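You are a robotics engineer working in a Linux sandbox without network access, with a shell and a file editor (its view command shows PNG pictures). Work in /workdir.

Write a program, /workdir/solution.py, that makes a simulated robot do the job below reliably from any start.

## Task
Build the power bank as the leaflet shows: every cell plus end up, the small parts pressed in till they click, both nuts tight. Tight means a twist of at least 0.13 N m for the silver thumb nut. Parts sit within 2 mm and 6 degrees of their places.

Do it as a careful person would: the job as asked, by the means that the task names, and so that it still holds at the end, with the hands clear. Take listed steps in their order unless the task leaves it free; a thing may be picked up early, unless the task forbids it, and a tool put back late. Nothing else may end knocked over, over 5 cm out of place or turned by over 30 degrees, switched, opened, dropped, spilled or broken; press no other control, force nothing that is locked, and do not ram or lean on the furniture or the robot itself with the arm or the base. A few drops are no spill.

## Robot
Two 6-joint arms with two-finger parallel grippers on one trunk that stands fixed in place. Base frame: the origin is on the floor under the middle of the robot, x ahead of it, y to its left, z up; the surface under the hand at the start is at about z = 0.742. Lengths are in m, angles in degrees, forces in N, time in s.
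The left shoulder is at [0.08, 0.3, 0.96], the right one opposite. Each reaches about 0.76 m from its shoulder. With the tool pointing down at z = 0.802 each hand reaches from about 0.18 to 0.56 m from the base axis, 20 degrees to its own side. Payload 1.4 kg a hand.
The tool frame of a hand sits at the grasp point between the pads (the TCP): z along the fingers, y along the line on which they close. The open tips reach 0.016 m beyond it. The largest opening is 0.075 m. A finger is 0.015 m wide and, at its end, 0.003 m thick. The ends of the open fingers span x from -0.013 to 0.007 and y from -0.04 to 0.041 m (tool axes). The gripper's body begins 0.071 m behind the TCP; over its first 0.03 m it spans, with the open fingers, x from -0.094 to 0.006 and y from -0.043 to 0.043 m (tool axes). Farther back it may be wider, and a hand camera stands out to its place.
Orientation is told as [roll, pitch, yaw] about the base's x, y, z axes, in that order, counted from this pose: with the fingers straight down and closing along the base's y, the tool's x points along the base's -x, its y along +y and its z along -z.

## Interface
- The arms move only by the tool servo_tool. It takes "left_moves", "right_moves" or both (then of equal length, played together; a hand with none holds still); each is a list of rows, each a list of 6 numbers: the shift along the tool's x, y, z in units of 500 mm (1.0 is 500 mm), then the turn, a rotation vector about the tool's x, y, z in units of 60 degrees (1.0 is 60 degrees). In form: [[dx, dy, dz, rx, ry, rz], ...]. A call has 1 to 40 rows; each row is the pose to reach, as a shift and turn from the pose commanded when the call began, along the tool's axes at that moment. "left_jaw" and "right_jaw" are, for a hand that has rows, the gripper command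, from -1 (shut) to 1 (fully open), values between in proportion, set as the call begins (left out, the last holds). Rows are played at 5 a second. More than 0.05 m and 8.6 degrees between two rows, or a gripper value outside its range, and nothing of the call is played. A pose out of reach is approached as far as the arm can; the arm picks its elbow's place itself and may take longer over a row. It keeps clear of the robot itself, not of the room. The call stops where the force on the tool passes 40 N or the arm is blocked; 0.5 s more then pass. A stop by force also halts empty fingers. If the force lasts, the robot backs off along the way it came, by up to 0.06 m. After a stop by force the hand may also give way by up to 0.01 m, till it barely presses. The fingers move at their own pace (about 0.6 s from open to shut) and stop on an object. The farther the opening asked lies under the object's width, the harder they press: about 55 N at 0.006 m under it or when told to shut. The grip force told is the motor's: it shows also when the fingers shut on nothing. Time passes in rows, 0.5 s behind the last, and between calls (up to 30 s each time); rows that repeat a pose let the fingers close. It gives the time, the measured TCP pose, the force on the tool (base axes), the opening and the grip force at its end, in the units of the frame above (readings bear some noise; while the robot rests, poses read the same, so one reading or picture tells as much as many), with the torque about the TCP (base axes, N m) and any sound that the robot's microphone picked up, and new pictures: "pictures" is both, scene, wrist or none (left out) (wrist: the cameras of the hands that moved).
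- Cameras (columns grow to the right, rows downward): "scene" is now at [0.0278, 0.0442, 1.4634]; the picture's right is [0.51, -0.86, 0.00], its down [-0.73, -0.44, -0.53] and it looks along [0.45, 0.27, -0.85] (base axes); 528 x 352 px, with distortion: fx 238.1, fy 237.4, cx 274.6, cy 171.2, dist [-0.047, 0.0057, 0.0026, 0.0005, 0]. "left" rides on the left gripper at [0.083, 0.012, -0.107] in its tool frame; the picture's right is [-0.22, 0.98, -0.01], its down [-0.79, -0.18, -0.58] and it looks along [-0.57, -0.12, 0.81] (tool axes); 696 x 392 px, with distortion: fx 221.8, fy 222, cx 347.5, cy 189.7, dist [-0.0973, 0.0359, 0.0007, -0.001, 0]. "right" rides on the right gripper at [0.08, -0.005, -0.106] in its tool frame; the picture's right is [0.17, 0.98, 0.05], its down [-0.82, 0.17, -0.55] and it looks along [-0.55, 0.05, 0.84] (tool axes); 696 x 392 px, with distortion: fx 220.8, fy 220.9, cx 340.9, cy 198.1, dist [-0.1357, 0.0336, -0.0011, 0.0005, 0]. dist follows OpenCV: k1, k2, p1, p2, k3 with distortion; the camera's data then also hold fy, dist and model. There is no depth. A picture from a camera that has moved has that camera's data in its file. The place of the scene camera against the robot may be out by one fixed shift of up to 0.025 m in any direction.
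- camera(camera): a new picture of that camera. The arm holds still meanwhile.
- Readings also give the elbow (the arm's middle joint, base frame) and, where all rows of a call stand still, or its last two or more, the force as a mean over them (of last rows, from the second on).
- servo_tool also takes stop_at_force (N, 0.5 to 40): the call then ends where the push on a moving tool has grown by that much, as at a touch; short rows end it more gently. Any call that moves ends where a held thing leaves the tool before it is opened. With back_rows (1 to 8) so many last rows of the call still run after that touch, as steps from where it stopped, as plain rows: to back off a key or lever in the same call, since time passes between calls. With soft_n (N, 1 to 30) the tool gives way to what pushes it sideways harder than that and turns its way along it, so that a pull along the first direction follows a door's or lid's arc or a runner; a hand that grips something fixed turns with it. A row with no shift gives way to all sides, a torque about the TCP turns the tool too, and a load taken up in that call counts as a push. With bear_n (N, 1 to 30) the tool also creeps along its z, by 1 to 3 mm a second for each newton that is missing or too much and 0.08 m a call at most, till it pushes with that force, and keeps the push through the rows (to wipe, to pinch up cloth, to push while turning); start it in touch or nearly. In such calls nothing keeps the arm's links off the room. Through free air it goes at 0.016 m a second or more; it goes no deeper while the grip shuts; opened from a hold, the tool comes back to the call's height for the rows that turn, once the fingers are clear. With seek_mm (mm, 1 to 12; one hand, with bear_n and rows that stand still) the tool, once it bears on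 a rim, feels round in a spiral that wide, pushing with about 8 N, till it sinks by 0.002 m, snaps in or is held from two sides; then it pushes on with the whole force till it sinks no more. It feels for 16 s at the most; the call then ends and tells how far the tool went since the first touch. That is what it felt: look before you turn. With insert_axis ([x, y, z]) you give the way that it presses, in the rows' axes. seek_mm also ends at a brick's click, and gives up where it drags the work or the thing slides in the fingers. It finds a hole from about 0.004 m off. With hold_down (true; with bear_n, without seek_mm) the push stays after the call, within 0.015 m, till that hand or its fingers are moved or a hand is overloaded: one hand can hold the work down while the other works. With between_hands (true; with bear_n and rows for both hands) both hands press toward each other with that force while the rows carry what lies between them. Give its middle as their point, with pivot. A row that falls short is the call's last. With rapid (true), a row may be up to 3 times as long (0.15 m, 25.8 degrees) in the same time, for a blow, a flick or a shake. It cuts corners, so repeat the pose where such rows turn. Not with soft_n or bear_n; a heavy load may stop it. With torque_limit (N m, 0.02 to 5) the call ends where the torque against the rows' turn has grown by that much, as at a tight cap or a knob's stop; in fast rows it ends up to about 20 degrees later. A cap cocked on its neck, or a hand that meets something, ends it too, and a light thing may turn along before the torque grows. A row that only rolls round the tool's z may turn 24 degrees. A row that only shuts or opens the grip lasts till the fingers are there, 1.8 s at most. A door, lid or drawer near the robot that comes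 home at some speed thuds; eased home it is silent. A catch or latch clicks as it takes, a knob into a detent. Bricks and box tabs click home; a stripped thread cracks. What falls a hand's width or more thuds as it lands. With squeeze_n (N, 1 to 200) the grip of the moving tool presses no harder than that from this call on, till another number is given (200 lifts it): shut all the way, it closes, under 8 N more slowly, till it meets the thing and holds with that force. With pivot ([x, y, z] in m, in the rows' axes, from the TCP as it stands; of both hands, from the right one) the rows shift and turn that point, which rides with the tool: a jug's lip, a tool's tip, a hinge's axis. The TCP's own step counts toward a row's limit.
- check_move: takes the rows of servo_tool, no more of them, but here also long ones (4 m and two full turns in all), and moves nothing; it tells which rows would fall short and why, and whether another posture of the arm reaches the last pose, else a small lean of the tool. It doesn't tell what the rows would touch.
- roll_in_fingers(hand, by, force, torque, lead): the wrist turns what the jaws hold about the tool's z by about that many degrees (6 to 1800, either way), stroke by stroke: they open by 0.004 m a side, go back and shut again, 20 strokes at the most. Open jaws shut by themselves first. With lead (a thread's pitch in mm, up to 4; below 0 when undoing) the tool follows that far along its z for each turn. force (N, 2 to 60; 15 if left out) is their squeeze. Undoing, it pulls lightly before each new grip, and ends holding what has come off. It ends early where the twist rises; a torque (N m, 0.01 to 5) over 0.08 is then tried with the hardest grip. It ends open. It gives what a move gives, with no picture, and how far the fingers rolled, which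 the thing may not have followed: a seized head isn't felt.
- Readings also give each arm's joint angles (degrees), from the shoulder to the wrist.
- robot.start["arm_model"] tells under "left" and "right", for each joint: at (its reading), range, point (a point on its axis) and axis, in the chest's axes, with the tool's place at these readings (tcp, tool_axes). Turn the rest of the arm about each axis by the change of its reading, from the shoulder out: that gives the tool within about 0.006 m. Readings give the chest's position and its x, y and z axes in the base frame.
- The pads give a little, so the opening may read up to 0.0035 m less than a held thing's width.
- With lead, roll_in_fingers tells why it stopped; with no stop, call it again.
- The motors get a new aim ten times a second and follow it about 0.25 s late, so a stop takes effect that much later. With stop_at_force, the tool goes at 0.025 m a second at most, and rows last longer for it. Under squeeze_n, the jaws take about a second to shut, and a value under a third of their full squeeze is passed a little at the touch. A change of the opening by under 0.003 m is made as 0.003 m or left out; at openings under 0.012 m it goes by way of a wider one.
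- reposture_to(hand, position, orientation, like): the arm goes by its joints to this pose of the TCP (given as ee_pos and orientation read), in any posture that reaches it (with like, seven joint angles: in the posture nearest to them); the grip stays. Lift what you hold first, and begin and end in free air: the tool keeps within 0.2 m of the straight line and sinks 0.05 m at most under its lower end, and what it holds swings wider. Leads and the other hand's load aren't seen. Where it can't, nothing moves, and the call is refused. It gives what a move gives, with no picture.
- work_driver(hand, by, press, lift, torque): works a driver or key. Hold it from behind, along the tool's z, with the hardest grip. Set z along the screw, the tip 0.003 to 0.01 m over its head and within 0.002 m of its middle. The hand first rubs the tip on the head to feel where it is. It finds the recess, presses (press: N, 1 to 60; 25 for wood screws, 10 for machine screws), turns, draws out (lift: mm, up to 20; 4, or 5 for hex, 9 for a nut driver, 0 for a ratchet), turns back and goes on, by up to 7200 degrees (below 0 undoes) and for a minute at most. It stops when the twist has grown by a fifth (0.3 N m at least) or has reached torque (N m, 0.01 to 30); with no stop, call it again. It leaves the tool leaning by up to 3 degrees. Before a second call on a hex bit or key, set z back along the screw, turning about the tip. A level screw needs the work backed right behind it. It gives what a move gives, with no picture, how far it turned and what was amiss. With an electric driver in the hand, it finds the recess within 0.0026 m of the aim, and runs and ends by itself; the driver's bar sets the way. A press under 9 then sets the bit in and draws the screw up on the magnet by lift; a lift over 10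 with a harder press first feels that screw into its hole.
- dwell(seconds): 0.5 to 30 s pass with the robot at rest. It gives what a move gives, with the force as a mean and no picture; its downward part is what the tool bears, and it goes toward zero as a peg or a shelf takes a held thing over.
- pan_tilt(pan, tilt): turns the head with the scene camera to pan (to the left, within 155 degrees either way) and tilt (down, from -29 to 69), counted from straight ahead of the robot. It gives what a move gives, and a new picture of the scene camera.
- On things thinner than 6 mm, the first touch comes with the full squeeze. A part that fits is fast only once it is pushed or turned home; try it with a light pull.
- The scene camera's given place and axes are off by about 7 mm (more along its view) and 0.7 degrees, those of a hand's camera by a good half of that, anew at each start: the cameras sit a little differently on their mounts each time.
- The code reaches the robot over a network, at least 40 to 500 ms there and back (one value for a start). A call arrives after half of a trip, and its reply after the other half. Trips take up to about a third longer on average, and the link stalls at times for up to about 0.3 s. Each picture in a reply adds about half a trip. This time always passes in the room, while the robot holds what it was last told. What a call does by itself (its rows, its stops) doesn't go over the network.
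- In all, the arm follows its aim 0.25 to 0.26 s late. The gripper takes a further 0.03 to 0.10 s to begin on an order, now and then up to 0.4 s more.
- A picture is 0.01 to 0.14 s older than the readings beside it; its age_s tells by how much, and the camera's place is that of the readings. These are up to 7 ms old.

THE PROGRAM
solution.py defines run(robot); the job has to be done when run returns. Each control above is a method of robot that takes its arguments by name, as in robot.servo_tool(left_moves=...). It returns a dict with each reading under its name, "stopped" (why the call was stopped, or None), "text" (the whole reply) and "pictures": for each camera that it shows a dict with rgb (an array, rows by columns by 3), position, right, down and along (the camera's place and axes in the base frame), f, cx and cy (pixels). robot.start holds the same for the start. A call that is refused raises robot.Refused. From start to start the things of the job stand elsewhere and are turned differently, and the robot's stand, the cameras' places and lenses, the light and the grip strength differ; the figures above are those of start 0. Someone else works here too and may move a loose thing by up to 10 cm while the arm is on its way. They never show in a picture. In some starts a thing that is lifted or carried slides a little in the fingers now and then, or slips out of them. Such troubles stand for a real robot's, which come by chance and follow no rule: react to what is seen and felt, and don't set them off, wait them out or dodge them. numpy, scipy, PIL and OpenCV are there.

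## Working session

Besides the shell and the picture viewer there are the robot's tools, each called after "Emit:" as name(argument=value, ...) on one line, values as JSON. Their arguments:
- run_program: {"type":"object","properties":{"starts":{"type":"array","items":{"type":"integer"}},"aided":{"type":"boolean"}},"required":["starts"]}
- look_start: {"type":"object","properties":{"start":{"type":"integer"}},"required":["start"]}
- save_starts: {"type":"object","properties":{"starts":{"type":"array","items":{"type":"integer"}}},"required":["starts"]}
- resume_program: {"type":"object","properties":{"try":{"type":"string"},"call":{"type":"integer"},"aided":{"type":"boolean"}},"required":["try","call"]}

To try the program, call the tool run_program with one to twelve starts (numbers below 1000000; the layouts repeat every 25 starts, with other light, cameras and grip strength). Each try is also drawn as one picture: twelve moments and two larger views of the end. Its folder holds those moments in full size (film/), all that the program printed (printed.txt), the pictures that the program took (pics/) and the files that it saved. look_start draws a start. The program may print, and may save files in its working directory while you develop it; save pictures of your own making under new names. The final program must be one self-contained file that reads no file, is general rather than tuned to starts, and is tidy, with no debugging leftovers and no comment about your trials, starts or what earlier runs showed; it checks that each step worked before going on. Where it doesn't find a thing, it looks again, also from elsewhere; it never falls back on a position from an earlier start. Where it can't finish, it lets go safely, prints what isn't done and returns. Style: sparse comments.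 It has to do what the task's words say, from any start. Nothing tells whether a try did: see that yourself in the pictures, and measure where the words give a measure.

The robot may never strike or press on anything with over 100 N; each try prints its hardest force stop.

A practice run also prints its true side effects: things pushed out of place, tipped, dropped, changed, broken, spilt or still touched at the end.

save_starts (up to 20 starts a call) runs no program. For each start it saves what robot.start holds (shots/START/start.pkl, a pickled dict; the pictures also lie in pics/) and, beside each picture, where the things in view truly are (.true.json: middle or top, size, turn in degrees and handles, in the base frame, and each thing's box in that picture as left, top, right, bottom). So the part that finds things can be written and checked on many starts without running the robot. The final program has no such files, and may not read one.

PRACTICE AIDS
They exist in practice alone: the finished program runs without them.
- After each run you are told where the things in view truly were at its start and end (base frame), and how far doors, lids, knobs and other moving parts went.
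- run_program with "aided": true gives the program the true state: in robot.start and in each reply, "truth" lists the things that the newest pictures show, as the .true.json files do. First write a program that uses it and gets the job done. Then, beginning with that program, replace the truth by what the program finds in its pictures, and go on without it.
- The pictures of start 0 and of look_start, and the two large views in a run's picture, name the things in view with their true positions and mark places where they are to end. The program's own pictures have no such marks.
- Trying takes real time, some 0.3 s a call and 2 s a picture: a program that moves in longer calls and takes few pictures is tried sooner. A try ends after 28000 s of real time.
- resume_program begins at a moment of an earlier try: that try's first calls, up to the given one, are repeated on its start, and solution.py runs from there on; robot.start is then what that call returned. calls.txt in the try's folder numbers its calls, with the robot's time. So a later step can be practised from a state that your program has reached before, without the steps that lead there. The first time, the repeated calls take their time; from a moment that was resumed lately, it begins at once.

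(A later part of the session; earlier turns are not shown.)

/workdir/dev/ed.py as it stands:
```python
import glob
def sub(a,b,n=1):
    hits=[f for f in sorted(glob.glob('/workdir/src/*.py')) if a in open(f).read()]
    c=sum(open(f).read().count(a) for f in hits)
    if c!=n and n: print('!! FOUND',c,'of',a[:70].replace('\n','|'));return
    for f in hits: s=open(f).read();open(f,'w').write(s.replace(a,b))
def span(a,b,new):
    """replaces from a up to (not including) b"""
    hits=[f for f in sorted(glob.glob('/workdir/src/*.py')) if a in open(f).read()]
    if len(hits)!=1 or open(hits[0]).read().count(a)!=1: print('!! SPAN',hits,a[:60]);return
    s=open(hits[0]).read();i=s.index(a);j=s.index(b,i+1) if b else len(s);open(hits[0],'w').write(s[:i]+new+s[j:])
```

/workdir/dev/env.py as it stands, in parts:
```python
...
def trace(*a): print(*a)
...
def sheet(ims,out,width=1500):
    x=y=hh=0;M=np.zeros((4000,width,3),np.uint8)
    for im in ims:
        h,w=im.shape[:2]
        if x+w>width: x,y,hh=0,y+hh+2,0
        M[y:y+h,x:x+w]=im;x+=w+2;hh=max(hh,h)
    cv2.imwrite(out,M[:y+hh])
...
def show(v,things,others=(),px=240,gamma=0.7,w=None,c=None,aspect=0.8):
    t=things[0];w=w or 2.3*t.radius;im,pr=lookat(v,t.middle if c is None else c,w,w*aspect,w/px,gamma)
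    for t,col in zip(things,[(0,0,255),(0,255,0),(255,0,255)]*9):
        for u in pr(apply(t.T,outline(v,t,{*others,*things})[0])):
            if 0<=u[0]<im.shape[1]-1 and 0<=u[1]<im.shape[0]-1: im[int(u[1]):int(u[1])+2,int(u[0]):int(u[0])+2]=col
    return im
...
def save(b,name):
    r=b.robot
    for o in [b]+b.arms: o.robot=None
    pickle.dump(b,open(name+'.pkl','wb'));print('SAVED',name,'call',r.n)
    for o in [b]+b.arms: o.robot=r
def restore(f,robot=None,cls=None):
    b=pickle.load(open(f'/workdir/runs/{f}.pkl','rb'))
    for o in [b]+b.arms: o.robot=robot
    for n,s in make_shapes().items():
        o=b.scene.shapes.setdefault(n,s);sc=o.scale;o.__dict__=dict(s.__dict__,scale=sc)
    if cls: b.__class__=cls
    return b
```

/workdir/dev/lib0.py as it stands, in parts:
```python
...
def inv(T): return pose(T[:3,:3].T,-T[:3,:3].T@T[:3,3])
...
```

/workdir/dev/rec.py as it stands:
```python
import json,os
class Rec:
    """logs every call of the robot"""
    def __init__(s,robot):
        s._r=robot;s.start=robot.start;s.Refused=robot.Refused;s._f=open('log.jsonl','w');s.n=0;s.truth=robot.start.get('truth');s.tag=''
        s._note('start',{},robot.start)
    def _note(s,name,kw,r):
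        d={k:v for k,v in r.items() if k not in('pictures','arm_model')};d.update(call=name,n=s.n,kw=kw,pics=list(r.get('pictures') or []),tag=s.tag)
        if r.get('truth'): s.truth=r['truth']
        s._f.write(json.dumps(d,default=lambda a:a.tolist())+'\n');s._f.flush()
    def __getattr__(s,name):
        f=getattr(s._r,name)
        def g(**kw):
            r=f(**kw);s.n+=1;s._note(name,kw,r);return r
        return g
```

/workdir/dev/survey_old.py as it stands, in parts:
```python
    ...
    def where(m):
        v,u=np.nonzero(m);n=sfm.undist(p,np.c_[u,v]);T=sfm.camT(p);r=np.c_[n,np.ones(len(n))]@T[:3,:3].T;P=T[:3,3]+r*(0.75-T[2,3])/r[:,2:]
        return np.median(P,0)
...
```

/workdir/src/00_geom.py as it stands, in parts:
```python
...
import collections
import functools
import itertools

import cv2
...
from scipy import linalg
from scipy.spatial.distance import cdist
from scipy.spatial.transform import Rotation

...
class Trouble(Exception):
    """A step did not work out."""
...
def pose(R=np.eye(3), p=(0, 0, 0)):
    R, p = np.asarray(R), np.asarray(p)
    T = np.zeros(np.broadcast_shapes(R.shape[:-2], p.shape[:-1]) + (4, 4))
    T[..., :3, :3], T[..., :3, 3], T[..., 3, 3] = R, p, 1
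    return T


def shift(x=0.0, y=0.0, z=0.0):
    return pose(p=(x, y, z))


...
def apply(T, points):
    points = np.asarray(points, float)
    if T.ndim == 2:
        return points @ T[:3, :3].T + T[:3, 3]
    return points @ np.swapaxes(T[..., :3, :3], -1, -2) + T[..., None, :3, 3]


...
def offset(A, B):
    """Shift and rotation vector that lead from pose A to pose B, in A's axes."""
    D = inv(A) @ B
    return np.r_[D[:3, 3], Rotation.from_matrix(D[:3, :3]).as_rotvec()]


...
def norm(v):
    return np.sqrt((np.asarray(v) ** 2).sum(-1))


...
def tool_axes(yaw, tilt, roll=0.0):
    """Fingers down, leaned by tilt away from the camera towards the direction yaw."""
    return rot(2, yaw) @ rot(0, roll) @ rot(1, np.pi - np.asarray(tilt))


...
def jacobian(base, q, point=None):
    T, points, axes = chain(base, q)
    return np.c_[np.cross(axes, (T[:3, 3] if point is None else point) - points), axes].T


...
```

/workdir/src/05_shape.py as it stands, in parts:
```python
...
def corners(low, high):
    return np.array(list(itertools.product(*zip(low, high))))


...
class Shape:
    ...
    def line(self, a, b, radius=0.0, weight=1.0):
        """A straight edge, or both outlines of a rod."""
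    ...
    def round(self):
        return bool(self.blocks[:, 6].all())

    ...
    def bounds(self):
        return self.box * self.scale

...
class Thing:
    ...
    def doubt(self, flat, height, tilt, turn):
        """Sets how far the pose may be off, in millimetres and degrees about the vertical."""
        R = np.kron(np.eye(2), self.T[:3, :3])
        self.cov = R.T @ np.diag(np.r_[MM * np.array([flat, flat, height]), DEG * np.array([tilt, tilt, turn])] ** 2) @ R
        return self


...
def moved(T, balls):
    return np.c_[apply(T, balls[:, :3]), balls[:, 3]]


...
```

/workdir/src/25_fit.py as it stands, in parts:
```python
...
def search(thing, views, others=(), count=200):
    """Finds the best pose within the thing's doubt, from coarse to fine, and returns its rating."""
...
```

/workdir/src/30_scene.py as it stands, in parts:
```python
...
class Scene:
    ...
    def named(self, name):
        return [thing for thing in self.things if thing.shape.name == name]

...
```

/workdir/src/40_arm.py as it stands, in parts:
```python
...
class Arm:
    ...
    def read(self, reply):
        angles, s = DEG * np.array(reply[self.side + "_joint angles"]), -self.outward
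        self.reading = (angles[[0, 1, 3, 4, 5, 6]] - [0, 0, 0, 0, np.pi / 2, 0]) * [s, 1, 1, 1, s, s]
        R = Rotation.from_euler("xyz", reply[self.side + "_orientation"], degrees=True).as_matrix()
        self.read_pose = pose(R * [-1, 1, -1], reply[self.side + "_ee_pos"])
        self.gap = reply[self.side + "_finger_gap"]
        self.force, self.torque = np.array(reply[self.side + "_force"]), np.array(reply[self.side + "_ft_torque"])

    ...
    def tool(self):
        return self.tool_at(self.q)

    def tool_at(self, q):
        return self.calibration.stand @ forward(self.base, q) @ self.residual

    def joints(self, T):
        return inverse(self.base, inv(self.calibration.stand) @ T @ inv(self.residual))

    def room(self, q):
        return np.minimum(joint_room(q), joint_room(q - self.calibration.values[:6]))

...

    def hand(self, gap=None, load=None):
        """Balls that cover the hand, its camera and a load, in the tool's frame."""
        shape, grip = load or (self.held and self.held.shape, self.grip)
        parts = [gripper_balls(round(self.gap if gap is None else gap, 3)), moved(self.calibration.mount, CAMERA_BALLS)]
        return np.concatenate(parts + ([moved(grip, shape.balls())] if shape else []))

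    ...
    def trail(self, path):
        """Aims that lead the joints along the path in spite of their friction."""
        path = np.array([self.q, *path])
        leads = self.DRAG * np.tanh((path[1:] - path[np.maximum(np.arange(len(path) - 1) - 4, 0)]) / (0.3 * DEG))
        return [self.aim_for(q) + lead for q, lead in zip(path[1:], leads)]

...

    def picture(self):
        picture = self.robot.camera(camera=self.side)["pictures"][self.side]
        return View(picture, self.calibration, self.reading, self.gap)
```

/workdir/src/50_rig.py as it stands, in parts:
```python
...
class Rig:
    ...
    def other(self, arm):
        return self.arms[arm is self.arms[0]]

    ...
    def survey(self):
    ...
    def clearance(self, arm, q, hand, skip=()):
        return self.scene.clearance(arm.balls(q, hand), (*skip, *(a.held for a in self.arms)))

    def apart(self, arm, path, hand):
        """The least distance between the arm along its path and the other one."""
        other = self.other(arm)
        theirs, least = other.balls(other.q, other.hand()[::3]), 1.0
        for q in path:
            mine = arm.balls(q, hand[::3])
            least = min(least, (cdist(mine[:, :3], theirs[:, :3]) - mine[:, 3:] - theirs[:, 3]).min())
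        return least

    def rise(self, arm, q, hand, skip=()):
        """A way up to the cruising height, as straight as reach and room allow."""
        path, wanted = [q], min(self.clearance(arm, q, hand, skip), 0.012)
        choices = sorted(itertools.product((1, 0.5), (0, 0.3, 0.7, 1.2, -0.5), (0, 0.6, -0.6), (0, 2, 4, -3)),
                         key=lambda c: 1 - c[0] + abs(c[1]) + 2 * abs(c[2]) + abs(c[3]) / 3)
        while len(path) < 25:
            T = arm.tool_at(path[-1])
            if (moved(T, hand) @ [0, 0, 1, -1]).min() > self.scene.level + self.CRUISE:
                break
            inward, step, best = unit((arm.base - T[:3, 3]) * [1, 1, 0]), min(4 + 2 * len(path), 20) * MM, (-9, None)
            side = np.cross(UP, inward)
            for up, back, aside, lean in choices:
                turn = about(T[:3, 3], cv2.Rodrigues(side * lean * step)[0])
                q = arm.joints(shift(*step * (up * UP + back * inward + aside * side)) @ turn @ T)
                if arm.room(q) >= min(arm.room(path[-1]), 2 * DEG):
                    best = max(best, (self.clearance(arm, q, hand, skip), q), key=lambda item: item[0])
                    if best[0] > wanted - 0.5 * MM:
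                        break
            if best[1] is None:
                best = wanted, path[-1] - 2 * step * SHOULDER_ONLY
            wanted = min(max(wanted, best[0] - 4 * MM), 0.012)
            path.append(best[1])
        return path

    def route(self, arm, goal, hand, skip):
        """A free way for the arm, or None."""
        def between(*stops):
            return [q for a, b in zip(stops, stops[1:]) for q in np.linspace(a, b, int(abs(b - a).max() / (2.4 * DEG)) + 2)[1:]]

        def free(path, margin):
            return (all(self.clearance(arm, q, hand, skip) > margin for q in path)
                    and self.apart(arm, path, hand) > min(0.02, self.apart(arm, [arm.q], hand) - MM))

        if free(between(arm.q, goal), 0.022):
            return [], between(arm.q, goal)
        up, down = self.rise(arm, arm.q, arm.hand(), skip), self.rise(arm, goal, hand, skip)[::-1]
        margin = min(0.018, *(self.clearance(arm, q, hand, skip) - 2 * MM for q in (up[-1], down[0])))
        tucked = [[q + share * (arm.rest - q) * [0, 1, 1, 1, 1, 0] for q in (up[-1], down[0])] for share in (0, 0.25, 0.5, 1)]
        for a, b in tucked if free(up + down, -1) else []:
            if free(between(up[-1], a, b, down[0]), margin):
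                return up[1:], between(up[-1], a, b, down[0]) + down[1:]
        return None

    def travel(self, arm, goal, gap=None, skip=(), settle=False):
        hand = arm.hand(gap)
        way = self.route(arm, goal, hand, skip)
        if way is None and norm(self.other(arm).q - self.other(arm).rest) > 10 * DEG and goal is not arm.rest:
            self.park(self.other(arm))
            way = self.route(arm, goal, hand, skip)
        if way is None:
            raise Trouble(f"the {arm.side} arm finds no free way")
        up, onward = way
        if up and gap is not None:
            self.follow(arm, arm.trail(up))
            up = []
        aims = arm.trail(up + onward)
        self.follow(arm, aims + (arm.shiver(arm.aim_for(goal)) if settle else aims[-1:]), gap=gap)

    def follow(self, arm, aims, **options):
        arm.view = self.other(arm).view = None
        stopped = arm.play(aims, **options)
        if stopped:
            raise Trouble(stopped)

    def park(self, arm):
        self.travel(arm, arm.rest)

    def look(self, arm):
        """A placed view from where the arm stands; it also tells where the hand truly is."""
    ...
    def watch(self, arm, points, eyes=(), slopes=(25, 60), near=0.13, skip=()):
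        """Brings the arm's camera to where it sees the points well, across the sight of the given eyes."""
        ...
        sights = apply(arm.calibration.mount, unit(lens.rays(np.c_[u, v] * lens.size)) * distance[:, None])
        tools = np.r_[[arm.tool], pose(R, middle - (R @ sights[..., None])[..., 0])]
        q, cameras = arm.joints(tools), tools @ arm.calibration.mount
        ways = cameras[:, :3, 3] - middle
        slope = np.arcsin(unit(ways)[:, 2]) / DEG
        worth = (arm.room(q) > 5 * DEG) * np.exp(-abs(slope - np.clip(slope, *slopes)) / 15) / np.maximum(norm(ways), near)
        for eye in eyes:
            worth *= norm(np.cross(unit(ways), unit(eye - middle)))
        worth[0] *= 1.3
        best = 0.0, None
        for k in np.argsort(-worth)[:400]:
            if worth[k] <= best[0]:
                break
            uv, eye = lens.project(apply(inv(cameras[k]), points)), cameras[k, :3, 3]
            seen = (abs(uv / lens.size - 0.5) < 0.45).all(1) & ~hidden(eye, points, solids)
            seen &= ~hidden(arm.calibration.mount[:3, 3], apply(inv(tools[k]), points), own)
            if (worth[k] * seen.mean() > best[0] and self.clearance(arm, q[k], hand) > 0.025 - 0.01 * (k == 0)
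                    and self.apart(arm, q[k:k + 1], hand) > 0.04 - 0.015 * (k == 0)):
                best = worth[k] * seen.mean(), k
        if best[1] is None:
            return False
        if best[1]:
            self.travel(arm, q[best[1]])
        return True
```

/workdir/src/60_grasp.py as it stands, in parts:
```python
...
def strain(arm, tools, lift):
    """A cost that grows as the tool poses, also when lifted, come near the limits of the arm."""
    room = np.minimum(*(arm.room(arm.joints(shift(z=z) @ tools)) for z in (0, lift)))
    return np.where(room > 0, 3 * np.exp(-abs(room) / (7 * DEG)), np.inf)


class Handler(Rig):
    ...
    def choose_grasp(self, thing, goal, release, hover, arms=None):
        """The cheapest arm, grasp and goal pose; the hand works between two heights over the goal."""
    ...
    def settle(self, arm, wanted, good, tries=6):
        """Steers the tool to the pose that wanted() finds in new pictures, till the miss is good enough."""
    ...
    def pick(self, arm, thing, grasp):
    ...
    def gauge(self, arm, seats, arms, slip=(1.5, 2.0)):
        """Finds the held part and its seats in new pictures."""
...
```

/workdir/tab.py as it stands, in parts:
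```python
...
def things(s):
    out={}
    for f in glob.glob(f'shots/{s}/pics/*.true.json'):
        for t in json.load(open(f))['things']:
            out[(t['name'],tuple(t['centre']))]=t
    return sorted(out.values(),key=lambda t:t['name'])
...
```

```bash
cd /workdir && cat >> src/60_grasp.py <<'E'

    def lower(self, arm, seat, entry, depth, tolerance):
        """Lines the held part up at the height entry over its seat, and lets it down to the height depth."""
        held = arm.held
        keys = held.shape.bounds() * [not held.shape.round, 0, 0]

        def wanted():
            self.gauge(arm, seat.things, self.arms)
            return arm.tool_at(arm.swung(arm.joints(seat.at(entry) @ inv(arm.grip)), 3 * MM))

        def height():
            return held.T[2, 3] - seat.at(0)[2, 3]

        def good(_, slack):
            landing = arm.tool_at(arm.swung(arm.q, entry - height())) @ arm.grip
            trace("   landing", (apply(inv(seat.at(entry)) @ landing, keys) - keys).ravel() / MM, round((height() - entry) / MM, 1))
            return norm((apply(landing, keys) - apply(seat.at(0), keys))[:, :2]).max() < slack * tolerance

        for _ in range(5):
            self.follow(arm, arm.trail(arm.line(wanted())))
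            self.settle(arm, wanted, good)
            start, q = arm.aim, arm.swung(arm.q, entry - height())
            touch = start + q - arm.q + arm.DRAG * SHOULDER_ONLY

            def sunk(by):
                return touch + arm.joints(shift(z=-by) @ arm.tool_at(q)) - q

            first = min(entry - depth, 4 * MM)
            self.follow(arm, [*np.linspace(start, touch, 5)[1:], *map(sunk, np.linspace(0, first + 2 * MM, 6))])
            for size in (0, 2.0, 3.0):
                if size:
                    self.follow(arm, arm.stir(arm.aim, size))
                self.gauge(arm, seat.things, self.arms)
                trace("   depth", size, apply(inv(seat.at(entry)) @ held.T, keys).ravel() / MM - keys.ravel() / MM, arm.force)
                if apply(held.T, keys)[:, 2].max() < seat.at(entry - 0.55 * first)[2, 3]:
                    further = np.arange(first + 3 * MM, entry - depth + 2 * MM, MM)
                    self.follow(arm, [sunk(by) + (-1) ** k * arm.STICTION * WRIST_ONLY for k, by in enumerate(further)])
                    return
        raise Trouble(f"the {held} does not go into its place")

    def let_go(self, arm):
        thing, width = arm.held, arm.gap
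        gaps = [min(width + extra, 0.075) for extra in (0.014, 0.01, 0.006)]
        gap = next((g for g in gaps if self.clearance(arm, arm.q, arm.hand(g, (None, None))) > MM), gaps[-1])
        self.follow(arm, [arm.aim] * 4, gap=gap)
        arm.held = None
        self.follow(arm, arm.trail(self.rise(arm, arm.q, arm.hand(), [thing])[1:4]))

    def press(self, thing, top, arms=None):
        """Pushes the thing down with shut fingers, harder and harder, and tells whether it clicked."""
        spot, options = apply(thing.T, top), []
        for arm, lean, turn in itertools.product(arms or self.arms, range(-20, 56, 5), range(0, 360, 15)):
            R = tool_axes(turn * DEG, lean * DEG)
            T = pose(R, spot - R @ [np.clip(lean, -5, 5) * MM, 0, FINGER[0, 0]])
            options.append((float(strain(arm, T, 0.01)) + (lean / 30) ** 2 + 3 * norm(arm.tool[:3, 3] - spot), arm, T))
        for cost, arm, T in sorted(options, key=lambda option: option[0]):
            q = arm.joints(T)
            if (cost < 20 and arm.room(q + arm.yielding(q, spot, -35 * UP)) > 0
                    and self.clearance(arm, q, arm.hand(0), [thing]) > 1.5 * MM):
                break
        else:
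            raise Trouble(f"no hand can press the {thing}")

        def wanted():
            self.look(arm)
            return arm.tool_at(arm.swung(arm.joints(T), 7 * MM))

        self.travel(arm, arm.swung(q, 0.012), 0)
        self.settle(arm, wanted, lambda goal, slack: norm((arm.tool - goal)[:2, 3]) < slack * MM)
        touch = arm.aim + arm.swung(arm.q, T[2, 3] - arm.tool[2, 3]) - arm.q + arm.DRAG * SHOULDER_ONLY
        self.follow(arm, np.linspace(arm.aim, touch, 6))
        arm.heard, extra = "", np.zeros(3)
        for force in (6, 12, 18, 24, 30):
            self.follow(arm, [*np.linspace(arm.aim, touch + arm.yielding(q, spot, extra - force * UP), 6)])
            extra += 0.7 * (arm.force - force * UP)
            trace("   press", force, arm.force, (arm.tool - T)[:3, 3] / MM, "click" in arm.heard)
            if "click" in arm.heard:
                break
        self.follow(arm, [*np.linspace(arm.aim, touch, 8)])
        self.follow(arm, arm.trail(self.rise(arm, arm.q, arm.hand(), [thing])[1:4]))
        return "click" in arm.heard
E
cat > src/70_job.py <<'E'


# ---------------------------------------------------------------- the job

class Seat:
    """A part's place, given in millimetres on the first of some things that mark it."""

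    def __init__(self, things, at, z):
        self.things, self.T = things, shift(*things[0].shape.scale * np.array([*at, z]))

    def at(self, height=0.0):
        return self.things[0].T @ shift(z=height) @ self.T


class Builder(Handler):
    def inspect(self, thing, seat, height=1.0):
        """How far the thing is from its seat, as a shift and a turn."""
        views = [self.look(arm) for arm in self.arms]
        fit([t.doubt(0.7, 0.3, 0.15, 0.7) for t in seat.things], views, self.scene.things)
        thing.T = seat.at(0.5 * height * MM)
        thing.rating = search(thing.doubt(0.7, height, 1, 1), views, self.scene.things)
        fit([thing], views, self.scene.things)
        miss = offset(seat.at(), thing.T)
        trace("  inspect", thing, miss / np.repeat([MM, DEG], 3), round(thing.rating, 2), round(thing.agreement, 2), apply(inv(self.scene.holder.T), thing.T[:3, 3]) / thing.shape.scale)
        return miss

    def bring(self, things, seat, entries, release, tolerance):
        """Puts the handiest of the things into the seat; heights over the seat are in millimetres."""
        scale = things[0].shape.scale
        plans = [(*self.choose_grasp(thing, seat.at(), release * scale, (entries[0] + 8) * scale), thing) for thing in things]
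        cost, arm, grasp, goal, thing = min(plans, key=lambda plan: plan[0])
        if arm is None:
            raise Trouble(f"no grasp for the {thing}")
        trace(thing, arm.side, round(cost, 1), "lean", round(np.arccos(-grasp.T[2, 2]) / DEG))
        seat.T = seat.T @ inv(seat.at()) @ goal
        self.pick(arm, thing, grasp)
        above = seat.at((entries[0] + 8) * scale)
        self.travel(arm, arm.joints(above @ inv(arm.grip)))
        box = corners(*thing.shape.bounds())
        points = np.r_[apply(above, box), apply(seat.at(entries[-1] * scale), box)]
        self.watch(self.other(arm), points, [self.look(arm).eye], skip=[thing])
        for entry, depth, slack in zip(entries, [entry + 6 for entry in entries[1:]] + [release], tolerance):
            self.lower(arm, seat, entry * scale, depth * scale, slack * MM)
        return arm, thing
E
python - <<'E'
import sys;sys.path.insert(0,'dev')
from ed import *
sub('''    def hand(self, gap=None''','''    def swung(self, q, height):
        """The joints after the shoulder alone has raised the tool."""
        return q + SHOULDER_ONLY * height / jacobian(self.base, q)[2, 1]

    def yielding(self, q, point, force):
        """How far the aims must lie beyond the joints to exert the force at the point."""
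        return force @ jacobian(self.base, q, point)[:3] / self.STIFFNESS

    def hand(self, gap=None''')
sub('''    def picture(self):''','''    def stir(self, aim, size, count=24):
        """A trembling of all joints about the aim, by which a part finds its way in."""
        swell = size * np.sin(np.linspace(0.5, np.pi, count)) ** 0.5
        phases = np.arange(count)[:, None] * [1.3, 3.1, 2.6, 1.9, 1.5, 2.2] + RANDOM.uniform(0, 7, 6)
        return list(aim + swell[:, None] * np.sin(phases) * self.STICTION * [1, 0.5, 0.5, 1, 1, 1])

    def picture(self):''')
E
cat >> dev/env.py <<'E'
def snap(b,ts,ims,w=.13,px=300):
    for a in b.arms: ims.append(show(b.look(a),ts,b.scene.things,px,w=w))
    sheet(ims,'/workdir/v/a.png')
E
cat > solution.py <<'E'
import sys; sys.path.insert(0,'/workdir/dev')
from env import *
import env
from rec import Rec
env.trace=lambda *a:str(a[0]).strip() in('gauge','miss') or print(*a)
def run(robot):
    robot=Rec(robot);b=restore('016_start8/s0',robot,Builder);sc=b.scene;H=sc.holder;ims=[];b.done=[]
    for k,at in enumerate(POCKETS[:2]):
        seat=Seat([H],at,4);a,t=b.bring([t for t in sc.named(('pink cell','green cell')[k//4]) if t not in b.done],seat,[18],11,[.9]);a.heard=''
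        b.let_go(a);b.done.append(t);print([l for l in a.heard.split('\n') if 'sound' in l or 'click' in l]);b.inspect(t,seat,5);snap(b,[t,H],ims)
        b.press(t,[0,0,.0645]);b.inspect(t,seat,3);save(b,f'c{k}')
E
rm -f v/a.png; python -c "import solution"
```

```text
(no output)
```

Emit:
resume_program(try="016_start8", call=45, aided=true)

```text
start 8: the program ran to its end; ended at 320 s after 119 calls; force stops 0; side effects: none; picture: runs/019_start8/film.png
truly, at the start (base frame, m): pink round cell middle [0.51, 0.075, 0.782], turned -61.0 degrees; pink round cell middle [0.47, 0.046, 0.782], turned 116.0 degrees; pink round cell middle [0.481, 0.116, 0.782], turned -127.0 degrees; pink round cell middle [0.43, 0.017, 0.782], turned 120.0 degrees; green round cell middle [0.551, 0.105, 0.782], turned 103.0 degrees; green round cell middle [0.4, 0.057, 0.782], turned 96.0 degrees; green round cell middle [0.661, 0.178, 0.777], turned -135.0 degrees; green round cell middle [0.441, 0.086, 0.782], turned -55.0 degrees; teal case sleeve middle [0.647, 0.036, 0.78], turned -39.0 degrees; yellow contact plate middle [0.448, -0.35, 0.758], turned 30.0 degrees; black top plate middle [0.598, -0.185, 0.759], turned -141.0 degrees; blue charge board middle [0.4, -0.287, 0.758], turned -132.0 degrees; white port block middle [0.27, -0.231, 0.752], turned 150.0 degrees; square lamp chip middle [0.331, -0.384, 0.758], turned 53.0 degrees; silver thumb nut middle [0.374, 0.0, 0.751], turned 23.0 degrees; silver thumb nut middle [0.391, -0.139, 0.751], turned 63.0 degrees
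truly, at the end (base frame, m): pink round cell middle [0.51, 0.075, 0.782], turned -61.0 degrees; pink round cell middle [0.496, -0.136, 0.789], turned 153.0 degrees; pink round cell middle [0.481, 0.116, 0.782], turned -127.0 degrees; pink round cell middle [0.509, -0.119, 0.789], turned 108.0 degrees; green round cell middle [0.551, 0.105, 0.782], turned 103.0 degrees; green round cell middle [0.4, 0.057, 0.782], turned 96.0 degrees; green round cell middle [0.661, 0.178, 0.777], turned -135.0 degrees; green round cell middle [0.441, 0.086, 0.782], turned -55.0 degrees; teal case sleeve middle [0.647, 0.036, 0.78], turned -39.0 degrees; yellow contact plate middle [0.448, -0.35, 0.758], turned 30.0 degrees; black top plate middle [0.598, -0.185, 0.759], turned -141.0 degrees; blue charge board middle [0.4, -0.287, 0.758], turned -132.0 degrees; white port block middle [0.27, -0.231, 0.752], turned 150.0 degrees; square lamp chip middle [0.331, -0.384, 0.758], turned 53.0 degrees; silver thumb nut middle [0.374, 0.0, 0.751], turned 23.0 degrees; silver thumb nut middle [0.391, -0.139, 0.751], turned 63.0 degrees
pink cell right 0.6 lean 25
  seen [0.05 0.53 0.3 ] 0.66 11
  gap 16.799999999999997 17.8
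   landing [-2.66 -0.36  0.01 -2.66 -0.36  0.01] 0.6
   landing [ 0.56  1.09 -0.03  0.56  1.09 -0.03] 4.7
   landing [ 0.34 -0.03 -0.03  0.34 -0.03 -0.03] 4.2
   depth 0 [ 0.54  0.26 -1.86  0.54  0.26 -1.86] [ 0.  -0.1  1.4]
   depth 2.0 [  0.58  -0.01 -10.61   0.58  -0.01 -10.61] [2.  1.1 0.5]
[]
  inspect pink cell [ 0.72 -0.31  0.05 -0.29 -0.44  0.69] 0.67 0.82 [-31.59  11.28   4.05]
   press 6 [-1.9 -0.5  7. ] [-1.55 -0.46 -2.18] False
   press 12 [ 1.5 -0.6 13.9] [-2.53 -0.19 -3.29] False
   press 18 [-0.3 -0.3 17.9] [-0.97 -1.78 -4.02] False
   press 24 [ 1.1  1.1 25.1] [-3.13 -2.72 -7.39] False
   press 30 [ 2.2 -0.4 29.8] [ -4.11  -2.18 -12.31] False
  inspect pink cell [-1.14 -0.67 -0.33 -0.48  1.2   0.09] 0.64 0.97 [-30.33   9.84   3.67]
SAVED c0 call 58
pink cell right 0.6 lean 25
  seen [-0.66 -0.54  0.38] 0.79 130
  gap 16.799999999999997 17.8
   landing [-0.32  1.25 -0.02 -0.32  1.25 -0.02] 2.5
   landing [-1.16  0.52 -0.02 -1.16  0.52 -0.02] 1.9
   landing [-1.23 -1.08 -0.04 -1.23 -1.08 -0.04] 3.4
   landing [ 1.18 -0.16 -0.03  1.18 -0.16 -0.03] 3.1
   depth 0 [ 0.86 -0.67 -1.05  0.86 -0.67 -1.05] [ 0.1 -1.3  2.4]
   depth 2.0 [ -0.69   0.19 -11.16  -0.69   0.19 -11.16] [-3.6 -1.9 -1.2]
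[]
  inspect pink cell [ 0.25 -0.49  0.17 -0.18 -0.02 -0.64] 0.71 0.86 [-10.61  11.05   4.17]
   press 6 [-3.9 -2.6  6.4] [-0.26 -0.01 -1.98] False
   press 12 [ 0.5  0.3 15. ] [-2.87 -2.48 -3.52] False
   press 18 [-0.2  0.7 17.6] [-3.1  -2.36 -4.23] False
   press 24 [-3.2 -0.6 24.1] [-5.09 -1.82 -7.42] False
   press 30 [ 2.5  1.3 30.8] [ -7.49  -2.73 -12.86] False
  inspect pink cell [-0.25 -1.46  0.33 -1.03  0.2   0.09] 0.69 0.95 [-9.87 11.86  4.33]
SAVED c1 call 119
```

```bash
cd /workdir && cat > solution.py <<'E'
import sys; sys.path.insert(0,'/workdir/dev')
from env import *
import env
from rec import Rec
np.set_printoptions(precision=1)
def run(robot):
    env.trace=lambda *a:str(a[0]).strip() in('gauge','miss','landing','gap') or print(*a)
    robot=Rec(robot);b=restore('019_start8/c1',robot,Builder);sc=b.scene;H=sc.holder;ims=[]
    for k,at in list(enumerate(POCKETS))[2:]:
        seat=Seat([H],at,4);a,t=b.bring([t for t in sc.named(('pink cell','green cell')[k//4]) if t not in b.done],seat,[18],11,[1.3])
        b.let_go(a);b.done.append(t);b.inspect(t,seat,5)
        if k in(4,6,7): save(b,f'c{k}')
    snap(b,[t,H],ims)
    env.trace=lambda *a:str(a[0]).strip() in('miss',) or print(*a)
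    seat=Seat([H],(0,0),69)
    try: a,P=b.bring(sc.named('contact plate'),seat,[30],0,[.6])
    finally: snap(b,[sc.named('contact plate')[0],H],ims,px=450)
    a.heard='';b.let_go(a);b.inspect(P,seat,2);snap(b,[P,H],ims);save(b,'p')
E
rm -f v/a.png; python -c "import solution"
```

```text
(no output)
```

Emit:
resume_program(try="019_start8", call=119, aided=true)

```text
start 8: the program crashed; ended at 254 s after 0 calls; force stops 0; side effects: pb cell is still touched; picture: runs/020_start8/film.png
truly, at the start (base frame, m): pink round cell middle [0.51, 0.075, 0.782], turned -61.0 degrees; pink round cell middle [0.47, 0.046, 0.782], turned 116.0 degrees; pink round cell middle [0.481, 0.116, 0.782], turned -127.0 degrees; pink round cell middle [0.43, 0.017, 0.782], turned 120.0 degrees; green round cell middle [0.551, 0.105, 0.782], turned 103.0 degrees; green round cell middle [0.4, 0.057, 0.782], turned 96.0 degrees; green round cell middle [0.661, 0.178, 0.777], turned -135.0 degrees; green round cell middle [0.441, 0.086, 0.782], turned -55.0 degrees; teal case sleeve middle [0.647, 0.036, 0.78], turned -39.0 degrees; yellow contact plate middle [0.448, -0.35, 0.758], turned 30.0 degrees; black top plate middle [0.598, -0.185, 0.759], turned -141.0 degrees; blue charge board middle [0.4, -0.287, 0.758], turned -132.0 degrees; white port block middle [0.27, -0.231, 0.752], turned 150.0 degrees; square lamp chip middle [0.331, -0.384, 0.758], turned 53.0 degrees; silver thumb nut middle [0.374, 0.0, 0.751], turned 23.0 degrees; silver thumb nut middle [0.391, -0.139, 0.751], turned 63.0 degrees
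truly, at the end (base frame, m): pink round cell middle [0.51, 0.075, 0.782], turned -61.0 degrees; pink round cell middle [0.497, -0.135, 0.815], turned 152.0 degrees; pink round cell middle [0.481, 0.116, 0.782], turned -127.0 degrees; pink round cell middle [0.51, -0.119, 0.789], turned 108.0 degrees; green round cell middle [0.551, 0.105, 0.782], turned 103.0 degrees; green round cell middle [0.4, 0.057, 0.782], turned 96.0 degrees; green round cell middle [0.661, 0.178, 0.777], turned -135.0 degrees; green round cell middle [0.441, 0.086, 0.782], turned -55.0 degrees; teal case sleeve middle [0.647, 0.036, 0.78], turned -39.0 degrees; yellow contact plate middle [0.448, -0.35, 0.758], turned 30.0 degrees; black top plate middle [0.598, -0.185, 0.759], turned -141.0 degrees; blue charge board middle [0.4, -0.287, 0.758], turned -132.0 degrees; white port block middle [0.27, -0.231, 0.752], turned 150.0 degrees; square lamp chip middle [0.331, -0.384, 0.758], turned 53.0 degrees; silver thumb nut middle [0.374, 0.0, 0.751], turned 23.0 degrees; silver thumb nut middle [0.391, -0.139, 0.751], turned 63.0 degrees
pink cell right 1.0 lean 30
Traceback (most recent call last):
  File "solution.py", line 10, in run
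    seat=Seat([H],at,4);a,t=b.bring([t for t in sc.named(('pink cell','green cell')[k//4]) if t not in b.done],seat,[18],11,[1.3])
                            ~~~~~~~^^^^^^^^^^^^^^^^^^^^^^^^^^^^^^^^^^^^^^^^^^^^^^^^^^^^^^^^^^^^^^^^^^^^^^^^^^^^^^^^^^^^^^^^^^^^^^^
  File "/workdir/src/70_job.py", line 36, in bring
    self.pick(arm, thing, grasp)
    ~~~~~~~~~^^^^^^^^^^^^^^^^^^^
  File "/workdir/src/60_grasp.py", line 95, in pick
    self.travel(arm, above[min(3, len(above) - 1)], gap)
    ~~~~~~~~~~~^^^^^^^^^^^^^^^^^^^^^^^^^^^^^^^^^^^^^^^^^
  File "/workdir/src/50_rig.py", line 106, in travel
    self.park(self.other(arm))
    ~~~~~~~~~^^^^^^^^^^^^^^^^^
  File "/workdir/src/50_rig.py", line 124, in park
    self.travel(arm, arm.rest)
    ~~~~~~~~~~~^^^^^^^^^^^^^^^
  File "/workdir/src/50_rig.py", line 109, in travel
    raise Trouble(f"the {arm.side} arm finds no free way")
env.Trouble: the left arm finds no free way
```

```bash
cd /workdir && python - <<'E'
import sys;sys.path.insert(0,'dev')
from ed import *
sub("import functools\n","import functools\nimport heapq\n")
sub("from scipy.spatial.distance import cdist\n","from scipy.spatial import cKDTree\n")
span("    def apart(self","    def rise(",'''    def apart(self, arm, hand):
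        """A function that tells how far the arm would be from the other one."""
        other = self.other(arm)
        theirs = other.balls(other.q, other.hand())
        large = theirs[theirs[:, 3] > 0.02]
        tree = cKDTree(theirs[:, :3])

        def distance(q):
            mine = arm.balls(q, hand)
            mine = np.r_[mine[::4], mine[mine[:, 3] > 0.02]]
            to_large = (norm(mine[:, None, :3] - large[:, :3]) - large[:, 3]).min(1)
            return (np.minimum(to_large, tree.query(mine[:, :3], distance_upper_bound=0.12)[0] - 8 * MM) - mine[:, 3]).min()

        return distance

''')
span("    def route(self","    def follow(",'''    def route(self, arm, goal, hand, skip):
        """A free way for the arm, as the part that leaves the work and the rest, or None."""
        def between(a, b):
            return list(np.linspace(a, b, int(abs(b - a).max() / (2.4 * DEG)) + 2)[1:])

        def free(q):
            return (apart(q) > distance and (moved(arm.tool_at(q), hand) @ [0, 0, 1, -1]).min() > self.scene.level + 0.05
                    and self.clearance(arm, q, hand) > 0.02)

        apart = self.apart(arm, hand)
        distance = min(0.02, apart(arm.q) - 2 * MM)
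        up, down = (list(itertools.takewhile(lambda q: apart(q) > distance, self.rise(arm, q, balls, skip)))
                    for q, balls in ((arm.q, arm.hand()), (goal, hand)))
        if not down or not up:
            return None
        ends = [(q, down[:k][::-1]) for k, q in enumerate(down) if free(q)]
        tucked = [q + share * (arm.rest - q) * [0, 1, 1, 1, 1, 0] for q in (up[-1], down[-1]) for share in (0.2, 0.5, 1)]
        around = [q + RANDOM.normal(0, size * DEG, 6) for q in (up[-1], down[-1]) for size in np.linspace(4, 25, 15)]
        nodes = (ends or [(down[-1], down[:-1][::-1])]) + [(q, None) for q in tucked + around if arm.room(q) > 0 and free(q)]
        starts = [k for k, q in enumerate(up) if free(q)] or [len(up) - 1]
        queue, reached, order = [], set(), itertools.count()

        def expand(cost, first, path):
            for k, (q, tail) in enumerate(nodes):
                total = cost + norm(q - (first + path)[-1])
                heapq.heappush(queue, (total + norm(q - goal), next(order), total, k, first, path))

        for k in starts:
            expand(norm(up[k] - up[0]), up[:k + 1], [])
        while queue:
            _, _, cost, k, first, path = heapq.heappop(queue)
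            steps = between((first + path)[-1], nodes[k][0])
            if k not in reached and all(map(free, steps[:-1])):
                if nodes[k][1] is not None:
                    return first[1:], path + steps + nodes[k][1]
                reached.add(k)
                expand(cost, first, path + steps)
        return None

    def travel(self, arm, goal, gap=None, skip=()):
        hand, other = arm.hand(gap), self.other(arm)
        way = self.route(arm, goal, hand, skip)
        if way is None and goal is not arm.rest:
            for mover in (other,) if self.route(other, other.rest, other.hand(), ()) else (arm, other):
                self.park(mover)
            way = self.route(arm, goal, hand, skip)
        if way is None:
            raise Trouble(f"the {arm.side} arm finds no free way")
        up, onward = way
        if up and gap is not None and gap > arm.gap:
            self.follow(arm, arm.trail(up))
            up = []
        aims = arm.trail(up + onward)
        self.follow(arm, aims + aims[-1:], gap=gap)

''')
sub("        if up and gap is not None and gap > arm.gap:","        if up and gap is not None:")
sub("        best = 0.0, None\n","        best, apart = (0.0, None), self.apart(arm, hand)\n")
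sub("self.apart(arm, q[k:k + 1], hand) > 0.04 - 0.015 * (k == 0)):","apart(q[k]) > 0.05 - 0.02 * (k == 0)):")
sub("        worth[0] *= 1.3\n","        worth *= (tools[:, 2, 3] > self.scene.level + 0.075) * np.where(np.arange(len(q)), 1, 1.3)\n")
s=open('dev/env.py').read()
s=s.replace("    r=b.robot\n","    r=b.robot;b.calls=r.n\n").replace("    for o in [b]+b.arms: o.robot=robot\n","    for o in [b]+b.arms: o.robot=robot\n    if robot: robot.n=getattr(b,'calls',164)\n")
open('dev/env.py','w').write(s)
from env import *
b=restore('019_start8/c1',None,Builder)
for a in b.arms: t=time.time();r=b.route(a,a.rest,a.hand(),());print(r and [len(x) for x in r],time.time()-t)
E
```

```text
[1, 50] 0.2497849464416504
[0, 40] 0.13373684883117676
```

Emit:
resume_program(try="019_start8", call=164, aided=true)

```text
start 8: the program crashed; ended at 698 s after 212 calls; force stops 0; side effects: none; picture: runs/021_start8/film.png
truly, at the start (base frame, m): pink round cell middle [0.51, 0.075, 0.782], turned -61.0 degrees; pink round cell middle [0.47, 0.046, 0.782], turned 116.0 degrees; pink round cell middle [0.481, 0.116, 0.782], turned -127.0 degrees; pink round cell middle [0.43, 0.017, 0.782], turned 120.0 degrees; green round cell middle [0.551, 0.105, 0.782], turned 103.0 degrees; green round cell middle [0.4, 0.057, 0.782], turned 96.0 degrees; green round cell middle [0.661, 0.178, 0.777], turned -135.0 degrees; green round cell middle [0.441, 0.086, 0.782], turned -55.0 degrees; teal case sleeve middle [0.647, 0.036, 0.78], turned -39.0 degrees; yellow contact plate middle [0.448, -0.35, 0.758], turned 30.0 degrees; black top plate middle [0.598, -0.185, 0.759], turned -141.0 degrees; blue charge board middle [0.4, -0.287, 0.758], turned -132.0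 degrees; white port block middle [0.27, -0.231, 0.752], turned 150.0 degrees; square lamp chip middle [0.331, -0.384, 0.758], turned 53.0 degrees; silver thumb nut middle [0.374, 0.0, 0.751], turned 23.0 degrees; silver thumb nut middle [0.391, -0.139, 0.751], turned 63.0 degrees
truly, at the end (base frame, m): pink round cell middle [0.483, -0.151, 0.789], turned -52.0 degrees; pink round cell middle [0.496, -0.135, 0.789], turned 153.0 degrees; pink round cell middle [0.471, -0.168, 0.789], turned -142.0 degrees; pink round cell middle [0.51, -0.119, 0.789], turned 108.0 degrees; green round cell middle [0.467, -0.139, 0.789], turned 1.0 degrees; green round cell middle [0.493, -0.106, 0.789], turned 91.0 degrees; green round cell middle [0.454, -0.155, 0.789], turned 152.0 degrees; green round cell middle [0.48, -0.122, 0.789], turned -75.0 degrees; teal case sleeve middle [0.647, 0.036, 0.78], turned -39.0 degrees; yellow contact plate middle [0.448, -0.35, 0.758], turned 30.0 degrees; black top plate middle [0.598, -0.185, 0.759], turned -141.0 degrees; blue charge board middle [0.4, -0.287, 0.758], turned -132.0 degrees; white port block middle [0.27, -0.231, 0.752], turned 150.0 degrees; square lamp chip middle [0.331, -0.384, 0.758], turned 53.0 degrees; silver thumb nut middle [0.374, 0.0, 0.751], turned 23.0 degrees; silver thumb nut middle [0.391, -0.139, 0.751], turned 63.0 degrees
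pink cell right 1.0 lean 30
  seen [-0.8 -0.6  0.7] 0.74 5
   depth 0 [-0.1 -0.1 -5.  -0.1 -0.1 -5. ] [-0.7 -0.3  0.6]
  inspect pink cell [-0.  -0.6  0.1 -0.2  0.1 -0.3] 0.68 0.78 [10.8 11.1  4.1]
pink cell right 1.4 lean 35
  seen [0.4 0.5 0.2] 0.8 3
   depth 0 [-0.5 -0.6 -5.7 -0.5 -0.6 -5.7] [ 2.8 -0.1  0.3]
  inspect pink cell [-0.4 -0.2 -0.  -0.2  0.3  0.5] 0.58 0.9 [31.9 10.3  3.9]
green cell right 0.9 lean 30
  seen [0.  0.3 0. ] 0.79 261
   depth 0 [-0.6 -0.  -7.3 -0.6 -0.  -7.3] [-1.4 -0.4  0.6]
  inspect green cell [-0.2  0.4  0.1  0.4  0.2 -0.2] 0.74 0.91 [-31.7 -10.9   4.1]
SAVED c4 call 272
green cell right 0.9 lean 25
  seen [ 0.3 -0.3 -0.4] 0.76 37
   depth 0 [-0.9  0.1 -3.4 -0.9  0.1 -3.4] [-2.6 -1.6  0.8]
  inspect green cell [ 0.3  0.2  0.1 -0.  -0.1 -0.1] 0.77 0.98 [-10.9 -10.3   4.1]
green cell left 1.6 lean 45
  seen [ 0.6 -0.2  0.3] 0.65 59
   depth 0 [-0.1 -0.3 -1.8 -0.1 -0.3 -1.8] [0.4 0.  0.8]
   depth 2.0 [ -0.   -1.7 -10.5  -0.   -1.7 -10.5] [-2.4  0.  -0.4]
  inspect green cell [-0.  -0.8  0.2 -0.8  0.  -0. ] 0.72 0.88 [ 10.9 -11.2   4.2]
SAVED c6 call 343
green cell left 1.7 lean 45
  seen [ 0.5  0.  -0.6] 0.87 70
   depth 0 [-0.4 -1.  -2.2 -0.4 -1.  -2.2] [0.3 0.3 1. ]
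   depth 2.0 [-0.5 -0.3 -6.3 -0.5 -0.3 -6.3] [ 3.2 -3.3 -0.1]
  inspect green cell [-0.1 -0.2  0.1 -0.3  0.1 -0.3] 0.72 0.9 [ 31.6 -10.7   4.1]
SAVED c7 call 376
Traceback (most recent call last):
  File "solution.py", line 16, in run
    try: a,P=b.bring(sc.named('contact plate'),seat,[30],0,[.6])
             ~~~~~~~^^^^^^^^^^^^^^^^^^^^^^^^^^^^^^^^^^^^^^^^^^^^
  File "/workdir/src/70_job.py", line 33, in bring
    raise Trouble(f"no grasp for the {thing}")
env.Trouble: no grasp for the contact plate
```

```bash
cd /workdir && cat > solution.py <<'E'
import sys; sys.path.insert(0,'/workdir/dev')
from env import *
import env
from rec import Rec
def run(robot):
    robot=Rec(robot);b=Builder(robot);env.trace=lambda *a:0
    b.survey();save(b,'s0')
E
python -c "import solution"
```

```text
(no output)
```

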